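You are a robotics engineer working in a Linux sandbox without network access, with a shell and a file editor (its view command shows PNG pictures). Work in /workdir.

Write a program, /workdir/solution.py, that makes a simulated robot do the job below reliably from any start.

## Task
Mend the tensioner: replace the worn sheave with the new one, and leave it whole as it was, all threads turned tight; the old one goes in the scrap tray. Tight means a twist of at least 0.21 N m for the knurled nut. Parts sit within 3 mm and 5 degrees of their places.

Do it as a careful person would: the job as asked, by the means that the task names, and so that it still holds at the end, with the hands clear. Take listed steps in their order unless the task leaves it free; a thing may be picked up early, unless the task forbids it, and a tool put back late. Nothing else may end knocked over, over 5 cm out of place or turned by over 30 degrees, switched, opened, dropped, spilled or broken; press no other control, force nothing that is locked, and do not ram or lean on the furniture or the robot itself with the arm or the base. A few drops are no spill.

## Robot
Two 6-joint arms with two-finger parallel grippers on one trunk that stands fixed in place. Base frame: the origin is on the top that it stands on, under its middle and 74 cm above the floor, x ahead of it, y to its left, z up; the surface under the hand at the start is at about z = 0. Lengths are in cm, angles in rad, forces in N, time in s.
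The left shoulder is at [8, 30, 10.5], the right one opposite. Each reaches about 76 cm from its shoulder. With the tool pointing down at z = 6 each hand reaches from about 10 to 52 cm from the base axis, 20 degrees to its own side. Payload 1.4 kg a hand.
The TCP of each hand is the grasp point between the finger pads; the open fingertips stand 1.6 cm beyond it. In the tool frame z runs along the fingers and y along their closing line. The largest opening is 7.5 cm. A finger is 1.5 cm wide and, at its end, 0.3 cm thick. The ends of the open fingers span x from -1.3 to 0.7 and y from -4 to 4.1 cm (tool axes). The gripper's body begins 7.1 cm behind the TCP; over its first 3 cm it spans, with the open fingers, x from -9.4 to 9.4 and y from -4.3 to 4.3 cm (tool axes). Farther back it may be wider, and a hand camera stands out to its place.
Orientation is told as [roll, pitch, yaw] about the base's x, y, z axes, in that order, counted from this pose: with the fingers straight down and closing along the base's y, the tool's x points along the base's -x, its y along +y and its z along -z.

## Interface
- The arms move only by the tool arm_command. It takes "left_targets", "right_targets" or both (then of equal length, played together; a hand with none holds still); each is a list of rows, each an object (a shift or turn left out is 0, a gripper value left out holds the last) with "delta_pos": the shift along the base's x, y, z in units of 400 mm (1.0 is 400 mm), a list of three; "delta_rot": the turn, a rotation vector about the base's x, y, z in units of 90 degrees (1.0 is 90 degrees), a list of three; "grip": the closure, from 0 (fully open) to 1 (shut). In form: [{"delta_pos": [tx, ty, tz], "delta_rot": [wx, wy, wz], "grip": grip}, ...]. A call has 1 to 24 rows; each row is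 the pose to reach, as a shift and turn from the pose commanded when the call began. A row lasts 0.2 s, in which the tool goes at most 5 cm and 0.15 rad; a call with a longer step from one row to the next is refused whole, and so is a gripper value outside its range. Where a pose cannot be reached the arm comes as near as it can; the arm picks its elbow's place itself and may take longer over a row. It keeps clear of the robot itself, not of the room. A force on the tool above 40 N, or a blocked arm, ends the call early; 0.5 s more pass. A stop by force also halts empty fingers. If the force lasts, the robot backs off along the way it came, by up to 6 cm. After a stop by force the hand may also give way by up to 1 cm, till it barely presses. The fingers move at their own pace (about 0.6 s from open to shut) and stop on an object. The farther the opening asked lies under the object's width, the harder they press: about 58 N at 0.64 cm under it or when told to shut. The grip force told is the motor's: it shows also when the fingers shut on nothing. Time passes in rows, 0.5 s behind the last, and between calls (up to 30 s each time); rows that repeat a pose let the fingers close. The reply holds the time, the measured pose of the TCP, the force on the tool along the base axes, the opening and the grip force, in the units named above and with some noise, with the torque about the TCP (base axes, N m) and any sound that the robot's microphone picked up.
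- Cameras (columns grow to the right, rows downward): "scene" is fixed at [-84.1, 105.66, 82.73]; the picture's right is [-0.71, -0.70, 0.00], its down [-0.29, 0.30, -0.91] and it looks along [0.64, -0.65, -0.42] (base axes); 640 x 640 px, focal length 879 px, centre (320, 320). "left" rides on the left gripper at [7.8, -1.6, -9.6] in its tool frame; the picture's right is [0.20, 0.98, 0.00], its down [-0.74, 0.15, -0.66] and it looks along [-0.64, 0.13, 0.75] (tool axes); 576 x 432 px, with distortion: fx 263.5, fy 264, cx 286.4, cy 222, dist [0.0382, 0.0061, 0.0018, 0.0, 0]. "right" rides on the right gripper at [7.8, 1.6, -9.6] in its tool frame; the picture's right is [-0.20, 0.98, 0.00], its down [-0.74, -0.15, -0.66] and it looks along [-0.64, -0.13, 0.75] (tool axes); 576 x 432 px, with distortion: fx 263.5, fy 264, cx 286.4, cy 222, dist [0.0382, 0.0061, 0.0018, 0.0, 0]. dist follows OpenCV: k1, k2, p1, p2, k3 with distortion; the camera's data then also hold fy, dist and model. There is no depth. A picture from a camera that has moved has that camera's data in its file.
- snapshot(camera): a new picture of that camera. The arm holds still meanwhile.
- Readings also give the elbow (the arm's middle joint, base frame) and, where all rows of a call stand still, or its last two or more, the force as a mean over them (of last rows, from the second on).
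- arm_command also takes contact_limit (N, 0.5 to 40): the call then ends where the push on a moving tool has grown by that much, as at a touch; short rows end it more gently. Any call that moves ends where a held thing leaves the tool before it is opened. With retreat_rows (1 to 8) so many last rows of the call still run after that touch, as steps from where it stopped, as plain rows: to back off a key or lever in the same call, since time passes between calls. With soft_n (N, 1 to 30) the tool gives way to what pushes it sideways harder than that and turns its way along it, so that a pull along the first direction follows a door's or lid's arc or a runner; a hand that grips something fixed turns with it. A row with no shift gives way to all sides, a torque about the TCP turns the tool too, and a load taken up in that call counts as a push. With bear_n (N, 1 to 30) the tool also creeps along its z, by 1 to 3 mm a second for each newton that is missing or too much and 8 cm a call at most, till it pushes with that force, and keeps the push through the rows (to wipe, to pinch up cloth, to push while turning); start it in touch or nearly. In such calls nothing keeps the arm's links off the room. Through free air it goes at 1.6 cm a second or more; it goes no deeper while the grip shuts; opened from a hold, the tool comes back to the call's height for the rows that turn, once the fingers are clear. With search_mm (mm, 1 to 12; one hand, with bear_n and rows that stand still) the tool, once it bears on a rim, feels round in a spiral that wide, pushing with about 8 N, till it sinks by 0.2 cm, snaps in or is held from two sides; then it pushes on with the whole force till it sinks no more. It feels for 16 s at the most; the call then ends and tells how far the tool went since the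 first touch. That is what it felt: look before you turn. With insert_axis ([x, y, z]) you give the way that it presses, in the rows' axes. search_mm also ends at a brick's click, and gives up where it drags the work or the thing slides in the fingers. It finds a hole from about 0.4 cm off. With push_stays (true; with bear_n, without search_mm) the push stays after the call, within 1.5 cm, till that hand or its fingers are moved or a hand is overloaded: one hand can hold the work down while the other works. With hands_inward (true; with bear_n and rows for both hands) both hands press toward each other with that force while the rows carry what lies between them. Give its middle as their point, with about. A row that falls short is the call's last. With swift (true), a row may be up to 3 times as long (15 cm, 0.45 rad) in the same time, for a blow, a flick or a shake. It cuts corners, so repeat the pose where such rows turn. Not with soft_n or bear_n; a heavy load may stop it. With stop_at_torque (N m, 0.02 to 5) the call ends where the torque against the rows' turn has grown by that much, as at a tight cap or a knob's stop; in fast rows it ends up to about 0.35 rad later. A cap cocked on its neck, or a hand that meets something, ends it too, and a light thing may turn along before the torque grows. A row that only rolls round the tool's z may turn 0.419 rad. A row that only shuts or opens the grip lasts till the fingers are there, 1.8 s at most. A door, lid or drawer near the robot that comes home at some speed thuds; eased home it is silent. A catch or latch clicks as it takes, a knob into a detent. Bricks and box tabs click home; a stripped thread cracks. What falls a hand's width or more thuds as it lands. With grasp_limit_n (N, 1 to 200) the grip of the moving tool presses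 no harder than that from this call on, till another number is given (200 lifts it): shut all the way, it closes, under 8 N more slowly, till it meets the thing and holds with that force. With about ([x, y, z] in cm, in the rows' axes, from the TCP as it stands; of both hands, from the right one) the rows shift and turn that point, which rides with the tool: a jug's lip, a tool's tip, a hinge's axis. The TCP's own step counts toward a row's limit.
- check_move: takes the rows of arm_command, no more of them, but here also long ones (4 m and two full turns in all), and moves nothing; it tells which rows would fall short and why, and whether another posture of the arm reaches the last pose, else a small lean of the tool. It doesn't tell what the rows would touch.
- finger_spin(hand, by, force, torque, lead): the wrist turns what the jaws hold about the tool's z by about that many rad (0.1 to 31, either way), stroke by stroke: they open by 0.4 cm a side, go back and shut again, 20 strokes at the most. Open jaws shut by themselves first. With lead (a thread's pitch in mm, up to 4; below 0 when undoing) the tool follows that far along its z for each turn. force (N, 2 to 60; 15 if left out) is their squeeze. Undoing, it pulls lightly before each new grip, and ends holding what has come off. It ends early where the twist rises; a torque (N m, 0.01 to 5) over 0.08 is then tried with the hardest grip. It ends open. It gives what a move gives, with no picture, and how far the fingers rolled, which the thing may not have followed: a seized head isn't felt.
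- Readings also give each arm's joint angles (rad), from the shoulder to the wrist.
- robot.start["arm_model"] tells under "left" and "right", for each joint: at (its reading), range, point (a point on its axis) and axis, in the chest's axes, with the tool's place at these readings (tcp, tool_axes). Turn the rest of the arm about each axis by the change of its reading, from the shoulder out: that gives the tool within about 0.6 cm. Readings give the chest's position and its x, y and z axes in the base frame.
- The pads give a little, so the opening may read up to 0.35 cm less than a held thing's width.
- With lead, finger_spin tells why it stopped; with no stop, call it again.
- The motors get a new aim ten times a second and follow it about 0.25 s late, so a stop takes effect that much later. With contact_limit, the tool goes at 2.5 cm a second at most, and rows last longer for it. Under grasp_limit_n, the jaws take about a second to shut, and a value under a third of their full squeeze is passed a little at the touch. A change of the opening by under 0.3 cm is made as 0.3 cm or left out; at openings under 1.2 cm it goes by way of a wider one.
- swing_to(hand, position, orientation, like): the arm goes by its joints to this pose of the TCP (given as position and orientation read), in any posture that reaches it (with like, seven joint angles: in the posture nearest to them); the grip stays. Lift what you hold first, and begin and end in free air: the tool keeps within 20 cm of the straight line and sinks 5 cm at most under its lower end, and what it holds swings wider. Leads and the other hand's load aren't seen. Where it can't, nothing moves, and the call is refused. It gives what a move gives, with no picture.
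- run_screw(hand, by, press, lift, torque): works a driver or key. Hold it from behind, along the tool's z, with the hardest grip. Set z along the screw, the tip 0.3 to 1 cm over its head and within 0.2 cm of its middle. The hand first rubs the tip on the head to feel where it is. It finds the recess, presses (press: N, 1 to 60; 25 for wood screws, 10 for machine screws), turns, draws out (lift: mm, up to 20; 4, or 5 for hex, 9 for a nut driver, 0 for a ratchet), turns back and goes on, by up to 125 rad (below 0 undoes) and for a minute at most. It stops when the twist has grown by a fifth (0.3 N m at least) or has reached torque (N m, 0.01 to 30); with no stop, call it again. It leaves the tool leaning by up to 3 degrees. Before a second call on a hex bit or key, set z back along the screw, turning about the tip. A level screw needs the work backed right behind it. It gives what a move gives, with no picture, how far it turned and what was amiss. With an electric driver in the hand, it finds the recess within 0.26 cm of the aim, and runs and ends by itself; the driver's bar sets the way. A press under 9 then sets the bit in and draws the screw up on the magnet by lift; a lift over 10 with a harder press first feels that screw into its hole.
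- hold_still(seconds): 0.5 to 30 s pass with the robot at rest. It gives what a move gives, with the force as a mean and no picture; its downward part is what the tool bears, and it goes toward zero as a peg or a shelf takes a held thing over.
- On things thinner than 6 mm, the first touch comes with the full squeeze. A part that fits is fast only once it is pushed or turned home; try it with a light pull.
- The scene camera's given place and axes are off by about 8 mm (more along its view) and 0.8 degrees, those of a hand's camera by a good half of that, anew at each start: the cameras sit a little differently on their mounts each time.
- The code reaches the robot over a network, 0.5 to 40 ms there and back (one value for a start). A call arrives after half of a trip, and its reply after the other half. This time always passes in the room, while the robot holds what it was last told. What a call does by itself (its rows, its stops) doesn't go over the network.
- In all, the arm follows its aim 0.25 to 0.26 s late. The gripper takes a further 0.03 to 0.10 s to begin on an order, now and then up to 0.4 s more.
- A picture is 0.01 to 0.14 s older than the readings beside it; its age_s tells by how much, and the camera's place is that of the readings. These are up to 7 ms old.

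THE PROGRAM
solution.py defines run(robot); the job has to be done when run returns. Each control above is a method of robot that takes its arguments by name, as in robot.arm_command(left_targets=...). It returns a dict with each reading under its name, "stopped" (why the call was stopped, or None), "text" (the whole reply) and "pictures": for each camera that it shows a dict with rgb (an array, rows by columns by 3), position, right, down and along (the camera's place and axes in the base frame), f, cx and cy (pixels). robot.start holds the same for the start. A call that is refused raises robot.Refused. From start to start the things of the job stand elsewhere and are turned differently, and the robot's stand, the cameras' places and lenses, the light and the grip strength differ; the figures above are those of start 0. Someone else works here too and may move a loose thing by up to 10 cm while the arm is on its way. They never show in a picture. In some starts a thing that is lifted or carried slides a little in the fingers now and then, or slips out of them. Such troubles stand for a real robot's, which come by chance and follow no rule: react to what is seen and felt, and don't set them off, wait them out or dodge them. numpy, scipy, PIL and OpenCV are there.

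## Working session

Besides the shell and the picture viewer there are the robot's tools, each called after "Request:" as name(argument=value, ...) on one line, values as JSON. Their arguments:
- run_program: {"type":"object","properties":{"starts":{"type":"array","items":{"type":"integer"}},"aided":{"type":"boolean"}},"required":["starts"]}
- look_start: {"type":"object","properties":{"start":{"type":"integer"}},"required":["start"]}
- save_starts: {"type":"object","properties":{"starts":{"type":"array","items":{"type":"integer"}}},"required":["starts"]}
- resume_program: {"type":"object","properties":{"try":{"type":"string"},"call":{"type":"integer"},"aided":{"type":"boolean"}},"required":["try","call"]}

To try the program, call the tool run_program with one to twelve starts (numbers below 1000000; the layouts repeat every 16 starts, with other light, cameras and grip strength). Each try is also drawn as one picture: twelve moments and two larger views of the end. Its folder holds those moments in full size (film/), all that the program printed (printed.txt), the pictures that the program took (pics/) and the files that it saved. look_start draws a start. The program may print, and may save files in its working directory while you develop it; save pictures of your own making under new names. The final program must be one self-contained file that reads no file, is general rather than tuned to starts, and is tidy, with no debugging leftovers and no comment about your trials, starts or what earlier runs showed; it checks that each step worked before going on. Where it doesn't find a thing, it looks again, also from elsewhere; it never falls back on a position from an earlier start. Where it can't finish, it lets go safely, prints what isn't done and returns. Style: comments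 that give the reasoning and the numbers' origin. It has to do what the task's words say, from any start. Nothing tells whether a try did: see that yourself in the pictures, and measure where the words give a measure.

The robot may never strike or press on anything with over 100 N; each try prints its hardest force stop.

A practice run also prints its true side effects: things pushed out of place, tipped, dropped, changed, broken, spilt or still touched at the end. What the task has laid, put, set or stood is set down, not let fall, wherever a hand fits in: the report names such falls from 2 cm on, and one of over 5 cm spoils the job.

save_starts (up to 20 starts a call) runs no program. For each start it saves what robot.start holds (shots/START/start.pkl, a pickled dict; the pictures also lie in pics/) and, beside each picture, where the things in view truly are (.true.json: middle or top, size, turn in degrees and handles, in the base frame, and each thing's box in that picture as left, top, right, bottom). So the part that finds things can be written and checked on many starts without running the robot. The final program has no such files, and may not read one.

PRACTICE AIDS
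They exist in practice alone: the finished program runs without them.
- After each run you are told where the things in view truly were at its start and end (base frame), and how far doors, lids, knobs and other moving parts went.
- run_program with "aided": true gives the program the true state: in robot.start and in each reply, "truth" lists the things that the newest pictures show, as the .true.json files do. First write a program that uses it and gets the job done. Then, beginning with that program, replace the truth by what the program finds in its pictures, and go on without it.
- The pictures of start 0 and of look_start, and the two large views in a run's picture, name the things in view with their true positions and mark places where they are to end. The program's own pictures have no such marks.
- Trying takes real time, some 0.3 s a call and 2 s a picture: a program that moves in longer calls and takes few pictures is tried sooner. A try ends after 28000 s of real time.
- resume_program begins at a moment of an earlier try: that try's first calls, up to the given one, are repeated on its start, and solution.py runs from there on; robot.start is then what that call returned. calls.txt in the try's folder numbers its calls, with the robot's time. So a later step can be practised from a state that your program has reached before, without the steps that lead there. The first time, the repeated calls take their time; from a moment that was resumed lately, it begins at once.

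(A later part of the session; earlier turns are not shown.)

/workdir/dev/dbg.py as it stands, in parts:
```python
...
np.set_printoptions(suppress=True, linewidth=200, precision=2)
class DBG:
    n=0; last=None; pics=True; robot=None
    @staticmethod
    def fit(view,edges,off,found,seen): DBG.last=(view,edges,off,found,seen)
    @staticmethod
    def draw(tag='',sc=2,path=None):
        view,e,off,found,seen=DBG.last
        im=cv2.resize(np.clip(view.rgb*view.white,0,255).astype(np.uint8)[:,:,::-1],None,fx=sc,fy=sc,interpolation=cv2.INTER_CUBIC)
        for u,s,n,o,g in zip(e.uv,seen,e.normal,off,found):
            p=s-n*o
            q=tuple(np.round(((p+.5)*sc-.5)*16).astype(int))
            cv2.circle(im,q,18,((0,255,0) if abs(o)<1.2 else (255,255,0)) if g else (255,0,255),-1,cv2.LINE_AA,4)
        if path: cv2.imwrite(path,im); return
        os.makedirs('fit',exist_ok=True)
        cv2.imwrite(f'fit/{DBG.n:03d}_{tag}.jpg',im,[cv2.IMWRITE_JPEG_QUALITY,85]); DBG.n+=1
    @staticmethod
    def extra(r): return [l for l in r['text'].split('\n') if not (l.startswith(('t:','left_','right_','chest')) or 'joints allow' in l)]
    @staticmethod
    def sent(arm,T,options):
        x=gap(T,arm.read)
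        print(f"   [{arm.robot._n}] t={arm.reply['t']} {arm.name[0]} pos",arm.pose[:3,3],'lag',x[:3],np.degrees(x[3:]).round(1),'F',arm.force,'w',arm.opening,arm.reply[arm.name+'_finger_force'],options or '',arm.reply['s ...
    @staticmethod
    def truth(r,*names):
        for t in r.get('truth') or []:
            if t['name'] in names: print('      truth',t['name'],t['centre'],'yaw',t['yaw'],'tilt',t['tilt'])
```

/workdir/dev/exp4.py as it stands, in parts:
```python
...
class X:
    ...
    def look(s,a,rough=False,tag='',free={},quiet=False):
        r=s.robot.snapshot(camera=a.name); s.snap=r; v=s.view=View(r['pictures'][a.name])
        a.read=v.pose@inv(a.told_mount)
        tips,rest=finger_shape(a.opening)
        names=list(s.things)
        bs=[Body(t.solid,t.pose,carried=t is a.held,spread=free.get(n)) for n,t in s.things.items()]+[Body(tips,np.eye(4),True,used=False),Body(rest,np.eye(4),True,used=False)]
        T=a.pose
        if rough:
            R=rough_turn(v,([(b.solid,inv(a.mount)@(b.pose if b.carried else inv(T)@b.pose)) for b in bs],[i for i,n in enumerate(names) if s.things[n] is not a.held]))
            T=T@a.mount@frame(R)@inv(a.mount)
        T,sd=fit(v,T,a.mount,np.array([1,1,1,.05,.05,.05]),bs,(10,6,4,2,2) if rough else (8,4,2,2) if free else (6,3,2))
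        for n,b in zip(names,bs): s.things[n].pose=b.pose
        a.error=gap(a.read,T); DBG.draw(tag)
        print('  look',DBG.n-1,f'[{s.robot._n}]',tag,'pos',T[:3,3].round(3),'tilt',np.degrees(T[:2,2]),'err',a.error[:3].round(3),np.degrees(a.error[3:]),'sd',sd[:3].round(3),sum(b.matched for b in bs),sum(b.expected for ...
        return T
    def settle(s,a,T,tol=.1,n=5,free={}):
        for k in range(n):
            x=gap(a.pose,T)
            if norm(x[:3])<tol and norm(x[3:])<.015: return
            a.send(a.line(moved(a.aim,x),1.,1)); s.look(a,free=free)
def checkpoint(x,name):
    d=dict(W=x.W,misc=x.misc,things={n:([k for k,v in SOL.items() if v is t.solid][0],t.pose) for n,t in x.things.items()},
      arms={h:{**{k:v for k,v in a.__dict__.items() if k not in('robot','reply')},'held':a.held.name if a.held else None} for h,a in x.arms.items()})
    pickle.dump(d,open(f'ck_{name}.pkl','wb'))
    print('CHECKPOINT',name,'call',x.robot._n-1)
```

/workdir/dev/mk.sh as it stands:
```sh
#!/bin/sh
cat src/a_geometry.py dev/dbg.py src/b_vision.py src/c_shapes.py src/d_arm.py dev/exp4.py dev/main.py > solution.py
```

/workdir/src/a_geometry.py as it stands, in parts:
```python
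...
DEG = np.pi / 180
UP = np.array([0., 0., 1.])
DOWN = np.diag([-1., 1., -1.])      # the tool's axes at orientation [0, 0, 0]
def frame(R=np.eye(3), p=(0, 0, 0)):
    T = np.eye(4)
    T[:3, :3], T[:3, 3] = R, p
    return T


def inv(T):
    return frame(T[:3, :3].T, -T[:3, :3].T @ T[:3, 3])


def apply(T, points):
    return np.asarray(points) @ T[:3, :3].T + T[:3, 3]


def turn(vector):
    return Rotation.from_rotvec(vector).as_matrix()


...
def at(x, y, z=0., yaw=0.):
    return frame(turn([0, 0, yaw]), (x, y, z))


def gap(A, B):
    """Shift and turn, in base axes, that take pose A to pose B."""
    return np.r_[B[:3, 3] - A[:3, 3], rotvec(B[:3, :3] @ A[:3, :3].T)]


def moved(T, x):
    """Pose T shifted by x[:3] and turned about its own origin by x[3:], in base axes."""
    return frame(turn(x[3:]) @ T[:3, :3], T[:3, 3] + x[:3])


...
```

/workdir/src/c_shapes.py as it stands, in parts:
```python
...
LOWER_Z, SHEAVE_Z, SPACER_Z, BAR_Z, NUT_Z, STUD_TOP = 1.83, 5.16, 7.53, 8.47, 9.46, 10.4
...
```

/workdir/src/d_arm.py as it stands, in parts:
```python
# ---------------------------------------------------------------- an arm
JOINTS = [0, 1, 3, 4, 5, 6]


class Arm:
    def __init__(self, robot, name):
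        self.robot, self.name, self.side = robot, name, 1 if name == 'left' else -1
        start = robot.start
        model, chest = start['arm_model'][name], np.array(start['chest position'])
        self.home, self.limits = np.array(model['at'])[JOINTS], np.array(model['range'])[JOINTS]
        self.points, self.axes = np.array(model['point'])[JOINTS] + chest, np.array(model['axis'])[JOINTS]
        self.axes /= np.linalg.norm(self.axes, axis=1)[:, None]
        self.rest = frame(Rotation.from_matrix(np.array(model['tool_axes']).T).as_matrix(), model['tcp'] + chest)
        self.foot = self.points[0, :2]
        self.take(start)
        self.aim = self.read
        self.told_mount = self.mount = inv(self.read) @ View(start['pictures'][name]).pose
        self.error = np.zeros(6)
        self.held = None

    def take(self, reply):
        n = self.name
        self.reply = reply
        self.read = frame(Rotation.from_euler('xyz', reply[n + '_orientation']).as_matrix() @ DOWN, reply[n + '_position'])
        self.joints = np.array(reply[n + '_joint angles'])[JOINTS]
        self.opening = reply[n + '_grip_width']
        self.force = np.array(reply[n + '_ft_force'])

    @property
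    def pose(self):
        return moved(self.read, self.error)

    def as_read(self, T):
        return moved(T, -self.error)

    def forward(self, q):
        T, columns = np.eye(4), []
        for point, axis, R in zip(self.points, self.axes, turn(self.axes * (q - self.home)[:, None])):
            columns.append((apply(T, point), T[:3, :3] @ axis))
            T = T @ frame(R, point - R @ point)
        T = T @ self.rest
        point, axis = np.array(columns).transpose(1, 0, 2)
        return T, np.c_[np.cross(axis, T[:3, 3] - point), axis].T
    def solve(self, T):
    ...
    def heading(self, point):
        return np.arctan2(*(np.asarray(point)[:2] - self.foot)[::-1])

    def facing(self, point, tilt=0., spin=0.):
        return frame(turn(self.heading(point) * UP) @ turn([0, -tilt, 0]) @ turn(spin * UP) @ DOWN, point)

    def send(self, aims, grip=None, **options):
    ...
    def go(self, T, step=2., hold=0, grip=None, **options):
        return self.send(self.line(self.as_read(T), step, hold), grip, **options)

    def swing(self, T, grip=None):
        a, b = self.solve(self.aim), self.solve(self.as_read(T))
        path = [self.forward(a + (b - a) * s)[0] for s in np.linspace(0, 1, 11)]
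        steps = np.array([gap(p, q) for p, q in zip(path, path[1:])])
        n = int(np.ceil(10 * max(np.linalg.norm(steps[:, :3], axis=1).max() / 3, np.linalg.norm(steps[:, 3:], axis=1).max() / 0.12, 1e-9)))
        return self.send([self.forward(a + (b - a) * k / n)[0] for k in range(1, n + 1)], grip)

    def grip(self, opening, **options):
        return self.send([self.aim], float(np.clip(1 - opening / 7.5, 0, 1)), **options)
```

```bash
cd /workdir; cat > dev/err1.py <<'EOF'
import pickle,sys
exec(open('src/a_geometry.py').read()); exec(open('src/b_vision.py').read()); exec(open('src/d_arm.py').read())
np.set_printoptions(suppress=True, linewidth=200, precision=2)
for st in (0,4,3):
    L=pickle.load(open(f'runs/010_start{st}/log.pkl','rb'))
    for h in('right','left'):
        l=[e for e in L if e['h']==h]
        if not l: continue
        a=Arm.__new__(Arm); a.__dict__.update(l[0]['arm'])
        E=np.array([gap(e['read'],e['true']) for e in l])
        sc=np.array([1,1,1,57.3,57.3,57.3])
        print(st,h,len(l),'mean',E.mean(0)*sc,'sd',E.std(0)*sc)
        if st==0:
            for e,x in zip(l,E):
                if e['tag'].startswith('spin'): print('   ',e['tag'],x*sc,e['q'])
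        def adj(T,p):
            R=T[:3,:3]; return np.block([[R,np.zeros((3,3))],[np.zeros((3,3)),R]])
        def basef(T):
            p=T[:3,3]; M=np.eye(6); M[:3,3:]=-np.array([[0,-p[2],p[1]],[p[2],0,-p[0]],[-p[1],p[0],0]]); return M
        F={'joint':lambda e:a.forward(e['q'])[1],'tool':lambda e:adj(e['read'],0),'base':lambda e:basef(e['read']),'const':lambda e:np.eye(6)}
        for combo in(['joint'],['tool'],['const','tool'],['joint','tool'],['joint','base'],['joint','tool','base']):
            A=np.array([np.hstack([F[c](e) for c in combo]) for e in l]); w=np.array([1,1,1,20,20,20])
            A2=(A*w[:,None]).reshape(-1,A.shape[-1]); p=np.linalg.solve(A2.T@A2+1e-3*np.eye(A2.shape[1]),A2.T@(E*w).ravel())
            print('    ',combo,(E-A@p).std(0)*sc, p if len(combo)<3 and 'joint' in combo else '')
EOF
python dev/err1.py
```

```text
0 right 32 mean [-0.47  0.77 -0.13  1.32 -1.07  4.32] sd [0.11 0.17 0.14 0.47 0.63 0.21]
    spin30 [-0.23  0.82 -0.35  1.98 -0.37  3.93] [ 1.02  0.5   1.16  1.5   1.56 -0.41]
    spin60 [-0.29  0.98 -0.42  1.85  0.15  3.94] [ 1.07  0.45  1.25  1.48  1.58 -0.89]
    spin90 [-0.46  1.1  -0.36  1.84  0.26  4.01] [ 1.1   0.34  1.4   1.44  1.58 -1.39]
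    spin60 [-0.42  1.06 -0.37  1.8   0.06  4.26] [ 1.07  0.41  1.29  1.46  1.59 -0.9 ]
    spin30 [-0.37  0.93 -0.38  1.92 -0.28  4.26] [ 1.02  0.48  1.18  1.5   1.59 -0.42]
    spin-30 [-0.43  0.68 -0.27  1.97 -0.35  4.24] [0.91 0.5  1.17 1.51 1.59 0.52]
    spin-60 [-0.6   0.61 -0.14  1.91 -0.48  4.2 ] [0.87 0.43 1.26 1.48 1.59 1.  ]
    spin-90 [-0.7   0.66 -0.07  1.92 -0.72  4.22] [0.85 0.35 1.38 1.44 1.59 1.49]
    spin-60 [-0.42  0.52 -0.11  1.94 -0.61  3.85] [0.86 0.43 1.27 1.47 1.58 1.  ]
     ['joint'] [0.14 0.09 0.12 0.3  0.27 0.21] [ 0.02 -0.01  0.02 -0.04 -0.01 -0.05]
     ['tool'] [0.41 0.32 0.13 0.52 0.64 0.32] 
     ['const', 'tool'] [0.09 0.05 0.13 0.21 0.17 0.27] 
     ['joint', 'tool'] [0.14 0.08 0.11 0.31 0.24 0.21] [ 0.02 -0.01  0.02 -0.04 -0.01  1.05 -0.06 -4.85 -0.06 -0.   -0.   -1.11]
     ['joint', 'base'] [0.06 0.06 0.03 0.11 0.12 0.15] [ 0.02  0.01 -0.03 -0.   -0.03 -0.08  0.19  0.23 -1.14 -0.01 -0.02 -0.03]
     ['joint', 'tool', 'base'] [0.05 0.05 0.03 0.11 0.1  0.16] 
0 left 37 mean [-0.29 -0.59  0.1  -1.04 -2.08 -0.43] sd [0.09 0.09 0.14 0.23 0.16 0.18]
    spin0 [-0.2  -0.66 -0.09 -1.15 -2.15 -0.58] [ 0.76  0.21  1.58  1.39  1.56 -0.01]
    spin30 [-0.22 -0.58 -0.07 -0.88 -2.09 -0.63] [0.69 0.2  1.59 1.4  1.56 0.43]
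    spin60 [-0.25 -0.54 -0.   -0.74 -2.23 -0.5 ] [0.64 0.14 1.65 1.39 1.56 0.9 ]
    spin90 [-0.31 -0.58  0.08 -0.54 -2.33 -0.52] [0.6  0.07 1.74 1.38 1.56 1.39]
    spin60 [-0.14 -0.44 -0.01 -0.78 -2.24 -0.11] [0.62 0.14 1.67 1.38 1.55 0.9 ]
    spin30 [-0.15 -0.52 -0.06 -0.99 -2.09 -0.32] [0.7  0.18 1.61 1.39 1.55 0.44]
    spin0 [-0.12 -0.55 -0.09 -1.18 -2.1  -0.27] [ 0.76  0.21  1.58  1.4   1.55 -0.01]
    spin-30 [-0.2  -0.63 -0.12 -1.19 -2.12 -0.1 ] [ 0.83  0.19  1.6   1.4   1.55 -0.47]
    spin-60 [-0.21 -0.68 -0.08 -1.36 -1.87 -0.21] [ 0.88  0.14  1.65  1.39  1.55 -0.94]
    spin-90 [-0.26 -0.76 -0.01 -1.42 -1.69 -0.23] [ 0.91  0.05  1.74  1.39  1.56 -1.44]
    spin-60 [-0.23 -0.69 -0.04 -1.44 -1.71 -0.49] [ 0.89  0.12  1.67  1.38  1.56 -0.95]
    spin-30 [-0.23 -0.72 -0.1  -1.22 -2.17 -0.44] [ 0.83  0.18  1.61  1.39  1.56 -0.48]
    spin0 [-0.22 -0.62 -0.1  -1.15 -2.12 -0.62] [ 0.76  0.21  1.57  1.4   1.56 -0.02]
     ['joint'] [0.12 0.09 0.16 0.25 0.2  0.23] [ 0.03 -0.02  0.02 -0.03  0.02  0.02]
     ['tool'] [0.29 0.2  0.14 0.84 0.53 0.32] 
     ['const', 'tool'] [0.07 0.06 0.13 0.12 0.13 0.2 ] 
     ['joint', 'tool'] [0.11 0.08 0.16 0.27 0.19 0.23] [ 0.03 -0.02  0.03 -0.04  0.01 -0.74  0.02 -3.26 -0.29 -0.   -0.   -0.75]
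     ['joint', 'base'] [0.06 0.04 0.04 0.15 0.13 0.18] [ 0.01  0.01 -0.03 -0.01 -0.   -0.01 -0.29  0.   -0.83  0.   -0.02  0.01]
     ['joint', 'tool', 'base'] [0.05 0.04 0.03 0.1  0.13 0.19] 
4 right 37 mean [-0.22 -1.03 -0.55 -1.77  1.76 -2.92] sd [0.1  0.27 0.22 0.59 0.49 0.31]
     ['joint'] [0.15 0.17 0.1  0.31 0.23 0.28] [-0.02  0.    0.02  0.03  0.    0.03]
     ['tool'] [0.52 0.25 0.16 0.63 0.8  0.35] 
     ['const', 'tool'] [0.09 0.11 0.16 0.37 0.27 0.23] 
     ['joint', 'tool'] [0.12 0.1  0.08 0.27 0.2  0.27] [-0.03  0.    0.04 -0.01  0.   -0.13  0.15  0.92 -0.8  -0.    0.01  0.16]
     ['joint', 'base'] [0.05 0.06 0.04 0.11 0.13 0.19] [-0.01  0.02 -0.01  0.06 -0.01  0.06  1.16 -0.57 -0.93  0.01 -0.04  0.01]
     ['joint', 'tool', 'base'] [0.04 0.04 0.03 0.09 0.1  0.17] 
4 left 37 mean [ 0.81  1.11 -0.72  4.02 -0.14 -0.2 ] sd [0.17 0.07 0.24 0.15 0.3  0.17]
     ['joint'] [0.11 0.15 0.18 0.17 0.28 0.25] [-0.02  0.03 -0.01  0.04  0.03 -0.03]
     ['tool'] [0.57 0.37 0.23 0.84 1.7  0.47] 
     ['const', 'tool'] [0.11 0.09 0.2  0.17 0.28 0.15] 
     ['joint', 'tool'] [0.1  0.11 0.18 0.16 0.22 0.25] [-0.02  0.04  0.    0.02  0.03  0.34  0.11  1.6  -0.69  0.   -0.    0.37]
     ['joint', 'base'] [0.06 0.06 0.04 0.14 0.18 0.13] [-0.02 -0.02 -0.01  0.07  0.01 -0.01  0.94  0.18 -1.64  0.03 -0.01 -0.02]
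     ['joint', 'tool', 'base'] [0.05 0.04 0.03 0.09 0.1  0.14] 
3 right 37 mean [-0.4   0.81  0.25  2.05 -3.52 -1.02] sd [0.23 0.21 0.22 0.76 0.45 0.15]
     ['joint'] [0.15 0.26 0.26 0.42 0.37 0.17] [ 0.04 -0.05  0.03 -0.05  0.01  0.06]
     ['tool'] [0.33 0.29 0.21 1.31 0.88 0.38] 
     ['const', 'tool'] [0.16 0.15 0.18 0.23 0.2  0.16] 
     ['joint', 'tool'] [0.14 0.2  0.25 0.36 0.25 0.16] [ 0.04 -0.05  0.04 -0.04  0.01  0.52 -0.27 -2.07 -0.06  0.01 -0.01 -0.46]
     ['joint', 'base'] [0.05 0.06 0.03 0.36 0.25 0.15] [ 0.05 -0.   -0.03 -0.04  0.    0.02  0.06  0.07 -0.63 -0.01 -0.01 -0.05]
     ['joint', 'tool', 'base'] [0.04 0.04 0.02 0.07 0.11 0.14] 
3 left 20 mean [-0.23 -0.46 -0.12  0.49 -2.63 -0.41] sd [0.11 0.07 0.12 0.24 0.12 0.23]
     ['joint'] [0.12 0.06 0.08 0.15 0.14 0.2 ] [ 0.03 -0.    0.01 -0.02  0.05  0.01]
     ['tool'] [0.19 0.12 0.15 0.9  0.64 0.21] 
     ['const', 'tool'] [0.08 0.05 0.11 0.1  0.08 0.22] 
     ['joint', 'tool'] [0.11 0.05 0.07 0.17 0.1  0.21] [ 0.03 -0.    0.01 -0.02  0.05 -0.16 -0.06 -0.77 -0.06 -0.   -0.   -0.16]
     ['joint', 'base'] [0.08 0.03 0.02 0.16 0.11 0.15] [ 0.01 -0.    0.01 -0.03  0.03 -0.   -0.18  0.26 -0.3   0.02 -0.01  0.  ]
     ['joint', 'tool', 'base'] [0.07 0.03 0.02 0.1  0.07 0.16] 
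```

```bash
cd /workdir; cat > dev/err2.py <<'EOF'
import pickle,sys
exec(open('src/a_geometry.py').read()); exec(open('src/b_vision.py').read()); exec(open('src/d_arm.py').read())
np.set_printoptions(suppress=True, linewidth=200, precision=3)
def chain(a,q):
    T=np.eye(4); P=[]
    for point,axis,R in zip(a.points,a.axes,turn(a.axes*(q-a.home)[:,None])):
        P.append(apply(T,point)); T=T@frame(R,point-R@point)
    return np.array(P)
for st in (0,4,3):
    L=pickle.load(open(f'runs/010_start{st}/log.pkl','rb'))
    for h in('right','left'):
        l=[e for e in L if e['h']==h]
        a=Arm.__new__(Arm); a.__dict__.update(l[0]['arm'])
        E=np.array([gap(e['read'],e['true']) for e in l])
        sc=np.array([1,1,1,57.3,57.3,57.3])
        print(st,h,len(l),'model vs read',np.array([gap(a.forward(e['q'])[0],e['read']) for e in l]).std(0)*sc)
        def adj(T):
            R=T[:3,:3]; return np.block([[R,np.zeros((3,3))],[np.zeros((3,3)),R]])
        def basef(T):
            p=T[:3,3]-np.r_[a.foot,0]; M=np.eye(6); M[:3,3:]=-np.array([[0,-p[2],p[1]],[p[2],0,-p[0]],[-p[1],p[0],0]]); return M
        def grav(e):
            J=a.forward(e['q'])[1]; return J[:,1:4]*J[2,1:4]/40
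        def gain(e):
            J=a.forward(e['q'])[1]; return J*(e['q']-a.home)
        prev={id(b):np.sign(b['q']-p['q']) for p,b in zip(l[:1]+l,l)}
        F={'joint':lambda e:a.forward(e['q'])[1],'tool':lambda e:adj(e['read']),'base':lambda e:basef(e['read']),'grav':grav,'gain':gain,'lash':lambda e:a.forward(e['q'])[1]*prev[id(e)]}
        for combo in(['joint','grav'],['joint','gain'],['joint','base'],['joint','tool','base'],['joint','base','grav'],['joint','base','gain'],['joint','gain','lash'],['joint','base','lash'],['joint','tool','base','gain','lash']):
            A=np.array([np.hstack([F[c](e) for c in combo]) for e in l]); w=np.array([1,1,1,20,20,20])
            A2=(A*w[:,None]).reshape(-1,A.shape[-1]); 
            pri={'joint':[.04]*6,'tool':[.2]*3+[.01]*3,'base':[.5]*3+[.02]*3,'grav':[.02]*3,'gain':[.02]*6,'lash':[.005]*6}
            S=np.concatenate([pri[c] for c in combo])
            p=np.linalg.solve(A2.T@A2/.05**2+np.diag(1/S**2),A2.T@(E*w).ravel()/.05**2)
            print('    ',combo,(E-A@p).std(0)*sc, p[6:] if len(combo)<3 or combo==['joint','gain','lash'] else '')
EOF
python dev/err2.py
```

```text
0 right 32 model vs read [0.032 0.038 0.032 0.108 0.065 0.054]
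     ['joint', 'grav'] [0.131 0.098 0.072 0.288 0.29  0.21 ] [-0.024  0.021 -0.028]
     ['joint', 'gain'] [0.136 0.089 0.076 0.319 0.267 0.206] [ 0.002  0.008 -0.004 -0.011 -0.029 -0.002]
     ['joint', 'base'] [0.06  0.061 0.033 0.112 0.116 0.154] [-0.562  0.057 -0.728 -0.007 -0.019 -0.003]
     ['joint', 'tool', 'base'] [0.055 0.048 0.028 0.107 0.102 0.156] 
     ['joint', 'base', 'grav'] [0.053 0.051 0.025 0.082 0.127 0.154] 
     ['joint', 'base', 'gain'] [0.052 0.05  0.024 0.095 0.113 0.14 ] 
     ['joint', 'gain', 'lash'] [0.125 0.083 0.076 0.324 0.264 0.165] [ 0.012  0.009 -0.003 -0.01  -0.034 -0.002 -0.002 -0.    -0.    -0.    -0.001  0.001]
     ['joint', 'base', 'lash'] [0.034 0.042 0.028 0.098 0.101 0.055] 
     ['joint', 'tool', 'base', 'gain', 'lash'] [0.02  0.024 0.023 0.087 0.085 0.052] 
0 left 37 model vs read [0.032 0.029 0.024 0.042 0.053 0.039]
     ['joint', 'grav'] [0.091 0.099 0.074 0.211 0.278 0.227] [-0.042  0.038 -0.052]
     ['joint', 'gain'] [0.103 0.1   0.09  0.29  0.228 0.224] [-0.     0.02  -0.    -0.017 -0.009 -0.001]
     ['joint', 'base'] [0.063 0.045 0.039 0.153 0.134 0.183] [-0.64   0.074 -0.598  0.004 -0.015 -0.001]
     ['joint', 'tool', 'base'] [0.053 0.042 0.033 0.102 0.128 0.187] 
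     ['joint', 'base', 'grav'] [0.057 0.044 0.036 0.146 0.142 0.184] 
     ['joint', 'base', 'gain'] [0.054 0.041 0.034 0.147 0.131 0.177] 
     ['joint', 'gain', 'lash'] [0.091 0.095 0.09  0.29  0.228 0.147] [ 0.009  0.02  -0.001 -0.017 -0.002 -0.001 -0.003  0.     0.     0.    -0.001 -0.   ]
     ['joint', 'base', 'lash'] [0.043 0.034 0.037 0.144 0.115 0.099] 
     ['joint', 'tool', 'base', 'gain', 'lash'] [0.03  0.028 0.028 0.094 0.118 0.101] 
4 right 37 model vs read [0.03  0.055 0.028 0.092 0.053 0.05 ]
     ['joint', 'grav'] [0.131 0.153 0.093 0.33  0.186 0.282] [-0.006 -0.016 -0.025]
     ['joint', 'gain'] [0.141 0.155 0.099 0.318 0.17  0.274] [-0.    -0.003 -0.002 -0.025  0.052  0.   ]
     ['joint', 'base'] [0.048 0.063 0.039 0.108 0.13  0.189] [ 1.48  -0.507 -0.843  0.005 -0.037 -0.003]
     ['joint', 'tool', 'base'] [0.045 0.044 0.03  0.091 0.104 0.172] 
     ['joint', 'base', 'grav'] [0.045 0.056 0.031 0.093 0.132 0.189] 
     ['joint', 'base', 'gain'] [0.044 0.054 0.034 0.092 0.124 0.171] 
     ['joint', 'gain', 'lash'] [0.138 0.15  0.099 0.301 0.149 0.227] [ 0.007 -0.003 -0.001 -0.027  0.062  0.001 -0.002 -0.    -0.     0.001 -0.002 -0.001]
     ['joint', 'base', 'lash'] [0.038 0.046 0.036 0.099 0.125 0.087] 
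     ['joint', 'tool', 'base', 'gain', 'lash'] [0.033 0.032 0.028 0.064 0.091 0.083] 
4 left 37 model vs read [0.044 0.027 0.029 0.071 0.057 0.044]
     ['joint', 'grav'] [0.104 0.13  0.074 0.294 0.213 0.253] [ 0.012 -0.058  0.021]
     ['joint', 'gain'] [0.115 0.11  0.098 0.329 0.194 0.272] [-0.022 -0.01   0.006 -0.008 -0.056  0.002]
     ['joint', 'base'] [0.061 0.056 0.036 0.138 0.176 0.127] [ 1.598  0.052 -0.729  0.026 -0.011  0.003]
     ['joint', 'tool', 'base'] [0.054 0.041 0.028 0.096 0.105 0.142] 
     ['joint', 'base', 'grav'] [0.054 0.042 0.026 0.126 0.173 0.13 ] 
     ['joint', 'base', 'gain'] [0.052 0.041 0.03  0.13  0.156 0.124] 
     ['joint', 'gain', 'lash'] [0.101 0.107 0.098 0.324 0.18  0.241] [-0.015 -0.01   0.006 -0.008 -0.05   0.002 -0.002 -0.    -0.     0.    -0.001 -0.001]
     ['joint', 'base', 'lash'] [0.041 0.049 0.03  0.129 0.151 0.069] 
     ['joint', 'tool', 'base', 'gain', 'lash'] [0.027 0.028 0.02  0.085 0.081 0.065] 
3 right 37 model vs read [0.036 0.037 0.018 0.062 0.058 0.039]
     ['joint', 'grav'] [0.118 0.28  0.092 0.414 0.42  0.166] [-0.067  0.076 -0.083]
     ['joint', 'gain'] [0.117 0.164 0.137 0.491 0.3   0.366] [ 0.038  0.033 -0.004 -0.019 -0.142 -0.006]
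     ['joint', 'base'] [0.051 0.059 0.029 0.362 0.246 0.146] [-1.477 -0.241 -0.415 -0.006 -0.007 -0.001]
     ['joint', 'tool', 'base'] [0.042 0.045 0.026 0.075 0.109 0.142] 
     ['joint', 'base', 'grav'] [0.048 0.054 0.024 0.348 0.256 0.147] 
     ['joint', 'base', 'gain'] [0.046 0.048 0.028 0.274 0.209 0.136] 
     ['joint', 'gain', 'lash'] [0.118 0.162 0.137 0.473 0.283 0.351] [ 0.043  0.033 -0.002 -0.017 -0.129 -0.006 -0.001 -0.001 -0.001 -0.001 -0.002 -0.001]
     ['joint', 'base', 'lash'] [0.043 0.049 0.031 0.319 0.22  0.122] 
     ['joint', 'tool', 'base', 'gain', 'lash'] [0.027 0.028 0.024 0.061 0.103 0.086] 
3 left 20 model vs read [0.043 0.024 0.021 0.058 0.053 0.053]
     ['joint', 'grav'] [0.118 0.063 0.052 0.126 0.143 0.202] [-0.015 -0.003 -0.003]
     ['joint', 'gain'] [0.118 0.06  0.065 0.116 0.122 0.204] [-0.002  0.005 -0.002 -0.006 -0.033  0.   ]
     ['joint', 'base'] [0.085 0.029 0.023 0.157 0.114 0.148] [-0.222  0.238  0.231  0.015 -0.014 -0.003]
     ['joint', 'tool', 'base'] [0.07  0.028 0.021 0.105 0.067 0.158] 
     ['joint', 'base', 'grav'] [0.083 0.029 0.021 0.148 0.108 0.148] 
     ['joint', 'base', 'gain'] [0.076 0.026 0.024 0.12  0.085 0.147] 
     ['joint', 'gain', 'lash'] [0.1   0.061 0.065 0.114 0.116 0.091] [ 0.004  0.005 -0.002 -0.005 -0.038  0.002 -0.002  0.    -0.    -0.     0.    -0.002]
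     ['joint', 'base', 'lash'] [0.044 0.026 0.026 0.144 0.098 0.068] 
     ['joint', 'tool', 'base', 'gain', 'lash'] [0.028 0.021 0.021 0.067 0.059 0.058] 
```

```bash
cd /workdir; python - <<'EOF'
import re
s=open('src/d_arm.py').read()
s=s.replace('''        self.error = np.zeros(6)
        self.held = None
''','''        self.faults, self.doubt, self.residue = np.zeros(len(FAULTS)), np.diag(FAULTS ** 2), np.zeros(6)
        self.held = None
''')
s=s.replace('''JOINTS = [0, 1, 3, 4, 5, 6]
''','''JOINTS = [0, 1, 3, 4, 5, 6]
FAULTS = np.repeat([.035, .015, .2, .01, .7, .02], [6, 6, 3, 3, 3, 3])
PLAY = np.repeat([.06, .003], 3)
''')
s=s.replace('''    @property
    def pose(self):
        return moved(self.read, self.error)

    def as_read(self, T):
        return moved(T, -self.error)
''','''    def levers(self, q):
        T, J = self.forward(q)
        base = np.eye(6)
        base[:3, 3:] = np.cross(np.eye(3), T[:3, 3] - np.r_[self.foot, 0]).T
        return np.hstack([J, J * (q - self.home), np.kron(np.eye(2), T[:3, :3]), base])

    def error(self, q):
        return self.levers(q) @ self.faults + self.residue

    def learn(self, true):
        A, error = self.levers(self.joints), gap(self.read, true)
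        gain = self.doubt @ A.T @ np.linalg.inv(A @ self.doubt @ A.T + np.diag(PLAY ** 2))
        self.faults = self.faults + gain @ (error - A @ self.faults)
        self.doubt = self.doubt - gain @ A @ self.doubt
        self.residue = error - A @ self.faults

    @property
    def pose(self):
        return moved(self.read, self.error(self.joints))

    def as_read(self, T):
        q = self.solve(T)
        return moved(T, -self.error(self.joints if q is None else q))
''')
open('src/d_arm.py','w').write(s)
s=open('dev/exp4.py').read()
s=s.replace("a.error=gap(a.read,T); DBG.draw(tag)","surprise=gap(a.pose,T); a.learn(T); DBG.draw(tag)")
s=s.replace("'err',a.error[:3].round(3),np.degrees(a.error[3:])","'surprise',surprise[:3],np.degrees(surprise[3:])")
open('dev/exp4.py','w').write(s)
s=open('dev/dbg.py').read()
s=s.replace("class DBG:","""_say=print
_log=open('log.txt','a')
def print(*a,**k): _say(*a,**k,file=_log,flush=True)
class DBG:""")
open('dev/dbg.py','w').write(s)
EOF
cat > dev/main.py <<'EOF'
def run(robot):
    x=X(robot); a=x.arms['right']
    n=x.things['nutR'].pose[:3,3].copy()
    a.swing(a.facing([28,-25,16],10*DEG))
    a.swing(a.facing(n+[0,0,6.5],12*DEG),grip=1-4.4/7.5); x.look(a,True)
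    def P(z,s,t=8): return frame(turn((a.heading(n)+s*DEG)*UP)@turn([0,-t*DEG,0])@DOWN,n+[0,0,z])
    for s in(0,80,0,-80): a.go(P(3.7,s)); x.look(a)
    x.settle(a,P(3.7,-80))
    a.go(P(1.85,-80),step=.5); x.look(a); x.settle(a,P(1.85,-80))
    checkpoint(x,'atnut')
    fr={'nutR':np.array([.01,.01,.3,1e-4,1e-4,1e-4])}
    for k in range(6):
        a.grip(0); x.look(a); z=a.pose[2,3]-n[2]
        ok=a.send([a.as_read(P(1.85+.06*k,s)) for s in np.arange(-72,81,8)]); print(a.reply['right_ft_torque'])
        x.look(a,free=fr); print(x.things['nutR'].pose[:3,3]); DBG.truth(x.snap,'knurled nut')
        a.grip(4.4); x.look(a,free=fr)
        a.send([a.as_read(P(1.85+.06*k,s)) for s in np.arange(72,-81,-8)]); x.look(a,free=fr); print(x.things['nutR'].pose[:3,3]); DBG.truth(x.snap,'knurled nut')
        checkpoint(x,f'spin{k}')
EOF
sh dev/mk.sh
```

```text
(no output)
```

Request:
run_program(starts=[0], aided=true)

```text
start 0: the program ran to its end; ended at 92 s after 69 calls; force stops 0; side effects: none; picture: runs/011_start0/film.png
truly, at the start (base frame, cm): sheave middle [25.5, 10.5, 3.0], turned -90.0 degrees; sheave middle [25.5, -0.5, 3.0], turned -90.0 degrees; sheave middle [25.5, 10.5, 6.3], turned -90.0 degrees; shaft spacer middle [25.5, 10.5, 8.0], turned -90.0 degrees; sheave middle [23.2, 32.9, 1.2], turned 83.0 degrees; shaft spacer middle [25.5, -0.5, 8.0], turned -90.0 degrees; tie bar middle [25.5, 5.0, 9.0], turned -90.0 degrees; knurled nut middle [25.5, 10.5, 10.2], turned -90.0 degrees; knurled nut middle [25.5, -0.5, 10.2], turned -90.0 degrees; worn sheave middle [25.5, -0.5, 6.3], turned -90.0 degrees; scrap top [21.2, -21.8, 0.4], turned -73.0 degrees; scrap tray middle [21.2, -21.8, 1.6], turned -73.0 degrees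; repair clipboard middle [58.0, -43.0, 0.6], turned -99.0 degrees; tensioner leaflet middle [53.3, 1.0, 13.3], turned -78.0 degrees
truly, at the end (base frame, cm): sheave middle [25.5, 10.5, 3.0], turned -90.0 degrees; sheave middle [25.5, -0.5, 3.0], turned -90.0 degrees; sheave middle [25.5, 10.5, 6.3], turned -90.0 degrees; shaft spacer middle [25.5, 10.5, 8.0], turned -90.0 degrees; sheave middle [23.2, 32.9, 1.2], turned 83.0 degrees; shaft spacer middle [25.5, -0.5, 8.0], turned -90.0 degrees; tie bar middle [25.5, 5.0, 9.0], turned -90.0 degrees; knurled nut middle [25.5, 10.5, 10.2], turned -90.0 degrees; knurled nut middle [25.5, -0.5, 10.5], turned 139.0 degrees; worn sheave middle [25.5, -0.5, 6.3], turned -90.0 degrees; scrap top [21.2, -21.8, 0.4], turned -73.0 degrees; scrap tray middle [21.2, -21.8, 1.6], turned -73.0 degrees; tensioner leaflet middle [53.3, 1.0, 13.3], turned -78.0 degrees
```

```bash
cd /workdir; d=$(ls -d runs/* | tail -1); echo $d; grep -v '10.5, 10.2' $d/log.txt | cut -c1-260
```

```text
runs/011_start0
left mount [ 0.15  0.34  0.22  0.   -0.    0.  ] 101 103 [0.04 0.03 0.02 0.   0.   0.  ]
right mount [-0.08 -0.04 -0.1   0.    0.    0.  ] 98 100 [0.04 0.03 0.02 0.   0.   0.  ]
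   [2] t=1.6 r pos [ 28.14 -25.1   16.02] lag [ 0.14 -0.1   0.02] [ 0.2  0.2 -0.2] F [ 3.  -1.3 -0.4] w 7.49 0.1   
   [3] t=4.2 r pos [25.5  -0.82 15.95] lag [ 0.   -0.32 -0.01] [ 0.1  0.2 -0.3] F [-0.4 -0.8  0.3] w 4.39 0.1   
  look 0 [4]  pos [25.23 -0.13 15.88] tilt [ 6.76 11.76] surprise [-0.3   0.61 -0.11] [ 1.24 -1.2   4.25] sd [0.01 0.01 0.01] 369 384 {}
   [5] t=5.4 r pos [25.54 -0.44 13.37] lag [0.02 0.08 0.22] [ 0.7 -0.4  0.3] F [-0.6 -1.2 -1.1] w 4.39 0.0   
  look 1 [6]  pos [25.43 -0.28 13.41] tilt [4.57 7.79] surprise [-0.14  0.1   0.03] [0.22 0.13 0.2 ] sd [0.01 0.01 0.01] 406 425 {}
   [7] t=9.1 r pos [25.56 -0.48 13.04] lag [ 0.01  0.03 -0.08] [-0.2  0.  -0.1] F [6.3 7.6 4.5] w 4.39 0.0   
  look 2 [8]  pos [25.63 -0.36 12.89] tilt [-6.18  5.65] surprise [ 0.09  0.06 -0.19] [ 0.13  0.37 -0.68] sd [0.01 0.01 0.01] 376 418 {}
   [9] t=12.5 r pos [25.43 -0.41 13.08] lag [-0.08  0.09 -0.07] [ 0.  -0.   0.2] F [2.1 5.  2.9] w 4.39 0.0   
  look 3 [10]  pos [25.38 -0.33 13.16] tilt [4.18 6.94] surprise [-0.05  0.03  0.06] [0.05 0.12 0.09] sd [0.01 0.01 0.01] 410 428 {}
   [11] t=16.1 r pos [25.58 -0.23 12.99] lag [ 0.07  0.23 -0.17] [0.2 0.3 0.3] F [2.2 2.1 1.1] w 4.39 0.2   
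  look 4 [12]  pos [25.6  -0.3  13.13] tilt [ 7.09 -2.51] surprise [ 0.06 -0.05  0.11] [ 0.56 -0.07 -0.63] sd [0.01 0.01 0.01] 329 364 {}
   [13] t=17.1 r pos [25.51 -0.67 13.11] lag [ 0.04  0.05 -0.18] [-0.1  0.4  0.1] F [-1.6 -1.8 -1.5] w 4.39 0.1   
  look 5 [14]  pos [25.53 -0.69 13.13] tilt [ 7.14 -3.45] surprise [0.01 0.   0.01] [ 0.01  0.02 -0.1 ] sd [0.01 0.01 0.01] 326 358 {}
   [15] t=18.2 r pos [25.48 -0.56 13.12] lag [ 0.04 -0.04 -0.21] [-0.1  0.4 -0.2] F [-0.4 -1.7 -1.8] w 4.39 0.1   
  look 6 [16]  pos [25.57 -0.65 13.15] tilt [ 7.28 -3.25] surprise [ 0.1  -0.08 -0.01] [-0.02 -0.   -0.14] sd [0.01 0.01 0.01] 323 358 {}
   [17] t=19.2 r pos [25.49 -0.57 13.11] lag [ 0.02 -0.11 -0.22] [-0.1  0.4 -0.2] F [-0.3 -0.1 -0.8] w 4.39 0.0   
  look 7 [18]  pos [25.48 -0.58 13.16] tilt [ 7.31 -3.24] surprise [-0.   -0.02  0.  ] [-0.06 -0.   -0.09] sd [0.01 0.01 0.01] 327 363 {}
   [19] t=20.8 r pos [25.55 -0.46 11.37] lag [0.06 0.02 0.05] [-0.  -0.1 -0.2] F [3.3 2.6 1.9] w 4.39 0.1   
  look 8 [20]  pos [25.57 -0.48 11.39] tilt [ 7.33 -3.1 ] surprise [ 0.04 -0.03  0.01] [0.02 0.04 0.06] sd [0.01 0.01 0.01] 340 378 {}
   [21] t=21.9 r pos [25.53 -0.57 11.23] lag [ 0.06 -0.04 -0.  ] [-0.   0.  -0.1] F [-2.  -1.3 -1.1] w 4.39 0.1   
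  look 9 [22]  pos [25.51 -0.54 11.29] tilt [ 7.26 -3.29] surprise [-0.02  0.02  0.01] [ 0.01 -0.1   0.02] sd [0.01 0.01 0.01] 343 379 {}
CHECKPOINT atnut call 21
   [23] t=22.9 r pos [25.55 -0.5  11.24] lag [ 0.1   0.01 -0.  ] [ 0.  -0.  -0.2] F [-0.1 -1.   0.2] w 2.69 58.3   
  look 10 [24]  pos [25.53 -0.5  11.28] tilt [ 7.29 -3.21] surprise [-0.    0.   -0.01] [-0.    0.04 -0.04] sd [0.01 0.01 0.01] 329 360 {}
   [25] t=27.7 r pos [25.47 -0.6  11.28] lag [-0.06 -0.08  0.01] [-0.3 -0.  -0.2] F [5.4 7.6 3.3] w 2.69 57.7   
[-0.12, 0.1, 0.0]
  look 11 [26]  pos [25.48 -0.49 11.32] tilt [-6.18  5.3 ] surprise [ 0.02  0.07 -0.01] [-0.05  0.21  0.08] sd [0.01 0.01 0.01] 399 426 {'nutR': (48, 51)}
[25.5  -0.5   9.48]
      truth knurled nut [25.5, -0.5, 10.3] yaw 69.0 tilt 0
   [27] t=28.7 r pos [25.51 -0.56 11.21] lag [-0.04 -0.11 -0.06] [-0.3  0.  -0.2] F [1.1 0.8 1.5] w 4.37 0.2   
  look 12 [28]  pos [25.49 -0.47 11.27] tilt [-6.14  5.4 ] surprise [-0.01  0.02  0.01] [ 0.05 -0.14  0.07] sd [0.01 0.01 0.01] 394 435 {'nutR': (48, 65)}
   [29] t=33.4 r pos [25.4  -0.25 11.16] lag [-0.1   0.23 -0.15] [0.  0.5 0.6] F [3.1 3.  0.9] w 4.37 0.1   
  look 13 [30]  pos [25.28 -0.23 11.15] tilt [ 6.78 -3.03] surprise [-0.11  0.04 -0.04] [0.05 0.12 0.13] sd [0.01 0.01 0.01] 345 374 {'nutR': (56, 66)}
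[25.5  -0.5   9.49]
      truth knurled nut [25.5, -0.5, 10.3] yaw 69.0 tilt 0
CHECKPOINT spin0 call 29
   [31] t=34.4 r pos [25.29 -0.38 11.14] lag [-0.11  0.06 -0.13] [0.1 0.3 0.1] F [1.  3.  0.9] w 2.88 58.5   
  look 14 [32]  pos [25.25 -0.38 11.18] tilt [ 7.06 -3.17] surprise [-0.06 -0.02  0.01] [-0.1  -0.18  0.01] sd [0.01 0.01 0.01] 327 366 {}
   [33] t=39.2 r pos [25.62 -0.81 11.13] lag [ 0.08 -0.29 -0.21] [-0.7  0.2 -0.4] F [-5.2 -8.3 -1. ] w 2.88 57.4   
[-0.13, -0.13, -0.16]
  look 15 [34]  pos [25.7  -0.7  11.21] tilt [-6.02  5.11] surprise [ 0.12 -0.01  0.04] [ 0.07 -0.1  -0.14] sd [0.01 0.01 0.01] 404 436 {'nutR': (48, 56)}
[25.5  -0.5   9.55]
      truth knurled nut [25.5, -0.5, 10.3] yaw -132.0 tilt 0
   [35] t=40.2 r pos [25.74 -0.76 11.19] lag [ 0.08 -0.24 -0.19] [-0.6  0.1 -0.2] F [-0.4 -1.  -1.6] w 4.37 0.1   
  look 16 [36]  pos [25.7  -0.68 11.21] tilt [-6.06  5.14] surprise [-0.04 -0.   -0.03] [0.   0.07 0.14] sd [0.01 0.01 0.01] 387 432 {'nutR': (51, 66)}
   [37] t=44.9 r pos [25.53 -0.27 11.25] lag [ 0.03  0.21 -0.12] [0.3 0.1 0.3] F [4.6 6.4 3. ] w 4.37 0.0   
  look 17 [38]  pos [25.45 -0.23 11.29] tilt [ 7.12 -2.91] surprise [-0.08  0.04  0.  ] [-0.05  0.1   0.15] sd [0.01 0.01 0.01] 347 387 {'nutR': (56, 66)}
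[25.5  -0.5   9.54]
      truth knurled nut [25.5, -0.5, 10.3] yaw -132.0 tilt 0
CHECKPOINT spin1 call 37
   [39] t=46.0 r pos [25.39 -0.4  11.24] lag [-0.04  0.04 -0.13] [-0.1  0.4  0.3] F [-0.2  0.8  0.1] w 2.71 57.8   
  look 18 [40]  pos [25.43 -0.45 11.28] tilt [ 6.81 -3.32] surprise [ 0.05 -0.04  0.04] [-0.02 -0.03 -0.28] sd [0.01 0.01 0.01] 339 367 {}
   [41] t=50.9 r pos [25.6  -0.69 11.3 ] lag [ 0.06 -0.18 -0.1 ] [-0.7  0.2 -0.3] F [-5.  -4.  -4.4] w 2.69 57.8   
[0.23, -0.51, -0.07]
  look 19 [42]  pos [25.56 -0.56 11.33] tilt [-6.    5.12] surprise [-0.05  0.05 -0.02] [ 0.01 -0.15 -0.21] sd [0.01 0.01 0.01] 393 426 {'nutR': (43, 47)}
[25.5  -0.49  9.61]
      truth knurled nut [25.5, -0.5, 10.4] yaw 25.0 tilt 0
   [43] t=51.9 r pos [25.54 -0.61 11.28] lag [ 0.05 -0.15 -0.1 ] [-0.6  0.1 -0.1] F [ 0.2  1.5 -0.8] w 4.39 0.1   
  look 20 [44]  pos [25.56 -0.55 11.32] tilt [-6.12  5.1 ] surprise [ 0.01 -0.03 -0.01] [0.02 0.13 0.48] sd [0.01 0.01 0.01] 401 439 {'nutR': (49, 66)}
   [45] t=56.7 r pos [25.42 -0.31 11.29] lag [-0.08  0.17 -0.15] [0.1 0.2 0.6] F [-2.8 -6.2 -3.8] w 4.39 0.0   
  look 21 [46]  pos [25.5  -0.35 11.34] tilt [ 7.11 -2.85] surprise [ 0.12 -0.02  0.02] [ 0.21  0.06 -0.  ] sd [0.01 0.01 0.01] 353 388 {'nutR': (54, 66)}
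[25.5 -0.5  9.6]
      truth knurled nut [25.5, -0.5, 10.4] yaw 25.0 tilt 0
CHECKPOINT spin2 call 45
   [47] t=58.3 r pos [25.62 -0.48 11.34] lag [-0.01  0.01 -0.12] [-0.   0.3  0.3] F [1.6 1.7 0.8] w 2.88 58.5   
  look 22 [48]  pos [25.46 -0.46 11.35] tilt [ 7.1  -3.29] surprise [-0.14  0.02  0.  ] [-0.27 -0.13 -0.11] sd [0.01 0.01 0.01] 334 370 {}
   [49] t=62.9 r pos [25.41 -0.58 11.35] lag [-0.13 -0.06 -0.1 ] [-0.4  0.1 -0.5] F [1.  1.2 0.9] w 2.88 57.9   
[0.07, 0.04, -0.09]
  look 23 [50]  pos [25.52 -0.54 11.39] tilt [-6.17  5.44] surprise [ 0.11 -0.04 -0.05] [ 0.09  0.11 -0.12] sd [0.01 0.01 0.01] 400 432 {'nutR': (51, 57)}
[25.5  -0.5   9.65]
      truth knurled nut [25.5, -0.5, 10.4] yaw -176.0 tilt 0
   [51] t=64.0 r pos [25.53 -0.62 11.31] lag [-0.12 -0.06 -0.1 ] [-0.4  0.1 -0.5] F [1.2 2.  1.2] w 4.37 0.2   
  look 24 [52]  pos [25.54 -0.54 11.39] tilt [-6.21  5.44] surprise [ 0. -0. -0.] [-0.02  0.03  0.05] sd [0.01 0.01 0.01] 391 433 {'nutR': (47, 67)}
   [53] t=68.7 r pos [25.55 -0.28 11.37] lag [ 0.05  0.2  -0.12] [0.1 0.1 0.5] F [4.6 8.5 2.7] w 4.37 0.0   
  look 25 [54]  pos [25.41 -0.19 11.42] tilt [ 7.22 -3.07] surprise [-0.14  0.09 -0.01] [-0.11 -0.05  0.35] sd [0.01 0.01 0.01] 354 392 {'nutR': (56, 66)}
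[25.5  -0.5   9.66]
      truth knurled nut [25.5, -0.5, 10.4] yaw -176.0 tilt 0
CHECKPOINT spin3 call 53
   [55] t=69.7 r pos [25.38 -0.4  11.41] lag [ 0.01 -0.01 -0.07] [-0.3  0.3  0.3] F [1.2 3.5 1.3] w 2.71 58.4   
  look 26 [56]  pos [25.4  -0.43 11.46] tilt [ 7.09 -3.39] surprise [ 0.03 -0.05  0.04] [ 0.04 -0.01 -0.3 ] sd [0.01 0.01 0.01] 332 364 {}
   [57] t=74.4 r pos [25.51 -0.64 11.47] lag [-0.04 -0.13 -0.05] [-0.3  0.2 -0.6] F [1.4 1.2 0.5] w 2.69 57.8   
[0.1, -0.08, -0.09]
  look 27 [58]  pos [25.58 -0.59 11.5 ] tilt [-6.16  5.43] surprise [ 0.08 -0.03 -0.02] [ 0.02 -0.01 -0.04] sd [0.01 0.01 0.01] 398 423 {'nutR': (42, 44)}
[25.5  -0.49  9.71]
      truth knurled nut [25.5, -0.5, 10.5] yaw -21.0 tilt 0
   [59] t=75.5 r pos [25.58 -0.65 11.45] lag [-0.05 -0.11 -0.05] [-0.3  0.2 -0.4] F [1.5 0.6 0.7] w 4.39 0.1   
  look 28 [60]  pos [25.59 -0.58 11.51] tilt [-6.22  5.41] surprise [-0.01 -0.01  0.01] [0.01 0.07 0.03] sd [0.01 0.01 0.01] 406 437 {'nutR': (54, 66)}
   [61] t=80.1 r pos [25.38 -0.38 11.26] lag [-0.12  0.1  -0.29] [-0.3  0.3  0.3] F [-0.6 -2.2 -1.6] w 4.39 0.0   
  look 29 [62]  pos [25.39 -0.29 11.3 ] tilt [ 7.09 -3.2 ] surprise [-0.05  0.09 -0.  ] [ 0.18 -0.08  0.15] sd [0.01 0.01 0.01] 348 378 {'nutR': (56, 65)}
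[25.5  -0.5   9.72]
      truth knurled nut [25.5, -0.5, 10.5] yaw -21.0 tilt 0
CHECKPOINT spin4 call 61
   [63] t=81.2 r pos [25.41 -0.39 11.28] lag [-0.04  0.   -0.27] [-0.2  0.3  0.2] F [4.5 7.4 3.1] w 2.88 58.6   
  look 30 [64]  pos [25.33 -0.41 11.31] tilt [ 6.96 -3.36] surprise [-0.07 -0.02 -0.03] [-0.23  0.06 -0.04] sd [0.01 0.01 0.01] 338 371 {}
   [65] t=86.0 r pos [25.44 -0.63 11.27] lag [-0.1  -0.11 -0.3 ] [-0.8  0.2 -0.2] F [-2.5 -5.2 -0.2] w 2.88 57.4   
[-0.11, 0.0, -0.13]
  look 31 [66]  pos [25.64 -0.64 11.36] tilt [-6.    4.99] surprise [ 0.19 -0.09  0.03] [ 0.08 -0.14 -0.23] sd [0.01 0.01 0.01] 407 434 {'nutR': (53, 56)}
[25.5  -0.5   9.75]
      truth knurled nut [25.5, -0.5, 10.5] yaw 139.0 tilt 0
   [67] t=87.1 r pos [25.8  -0.73 11.42] lag [ 0.07 -0.13 -0.19] [-0.6 -0.  -0.2] F [-1.4 -0.9 -0.5] w 4.37 0.0   
  look 32 [68]  pos [25.69 -0.57 11.47] tilt [-5.96  5.12] surprise [-0.07  0.05 -0.02] [-0.02  0.07  0.3 ] sd [0.01 0.01 0.01] 393 431 {'nutR': (51, 65)}
   [69] t=91.9 r pos [25.5  -0.36 11.43] lag [-0.    0.12 -0.19] [0.3 0.1 0.3] F [1.  4.7 0.6] w 4.37 0.0   
  look 33 [70]  pos [25.41 -0.28 11.45] tilt [ 7.1  -2.92] surprise [-0.07  0.04  0.01] [ 0.02 -0.08 -0.12] sd [0.01 0.01 0.01] 355 386 {'nutR': (57, 65)}
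[25.5  -0.5   9.77]
      truth knurled nut [25.5, -0.5, 10.5] yaw 139.0 tilt 0
CHECKPOINT spin5 call 69
```

```bash
cd /workdir; cat > dev/main.py <<'EOF'
def run(robot):
    x=X(robot,'011_start0/ck_spin5.pkl'); a=x.arms['right']
    n=(x.W@at(0,-5.5,NUT_Z))[:3,3]
    def P(z,s,t=8): return frame(turn((a.heading(n)+s*DEG)*UP)@turn([0,-t*DEG,0])@DOWN,n+[0,0,z])
    fr={'nutR':np.array([.05,.05,.3,1e-2,1e-2,1e-4])}
    for k in range(6,22):
        h=x.things['nutR'].pose[2,3]-n[2]
        a.grip(0)
        ok=a.send([a.as_read(P(1.95+h,s)) for s in np.arange(-72,81,8)]); print(a.reply['right_ft_torque'])
        x.look(a,free=fr); print(x.things['nutR'].pose[:3,3]); DBG.truth(x.snap,'knurled nut')
        a.send([a.as_read(P(1.95+h+d,80)) for d in(.2,.4,.6,.6)])
        x.look(a,free=fr); print(x.things['nutR'].pose[:3,3]); DBG.truth(x.snap,'knurled nut')
        if x.things['nutR'].pose[2,3]-n[2]>h+.25: print('OFF'); break
        a.send([a.as_read(P(1.95+h,80))])
        a.grip(4.4)
        a.send([a.as_read(P(1.95+h,s)) for s in np.arange(72,-81,-8)])
        checkpoint(x,f'spin{k}')
    checkpoint(x,f'off')
EOF
sh dev/mk.sh; cat > dev/last.sh <<'EOF'
#!/bin/sh
d=$(ls -d /workdir/runs/* | tail -1); echo $d; cat $d/log.txt
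EOF
chmod +x dev/last.sh
```

```text
(no output)
```

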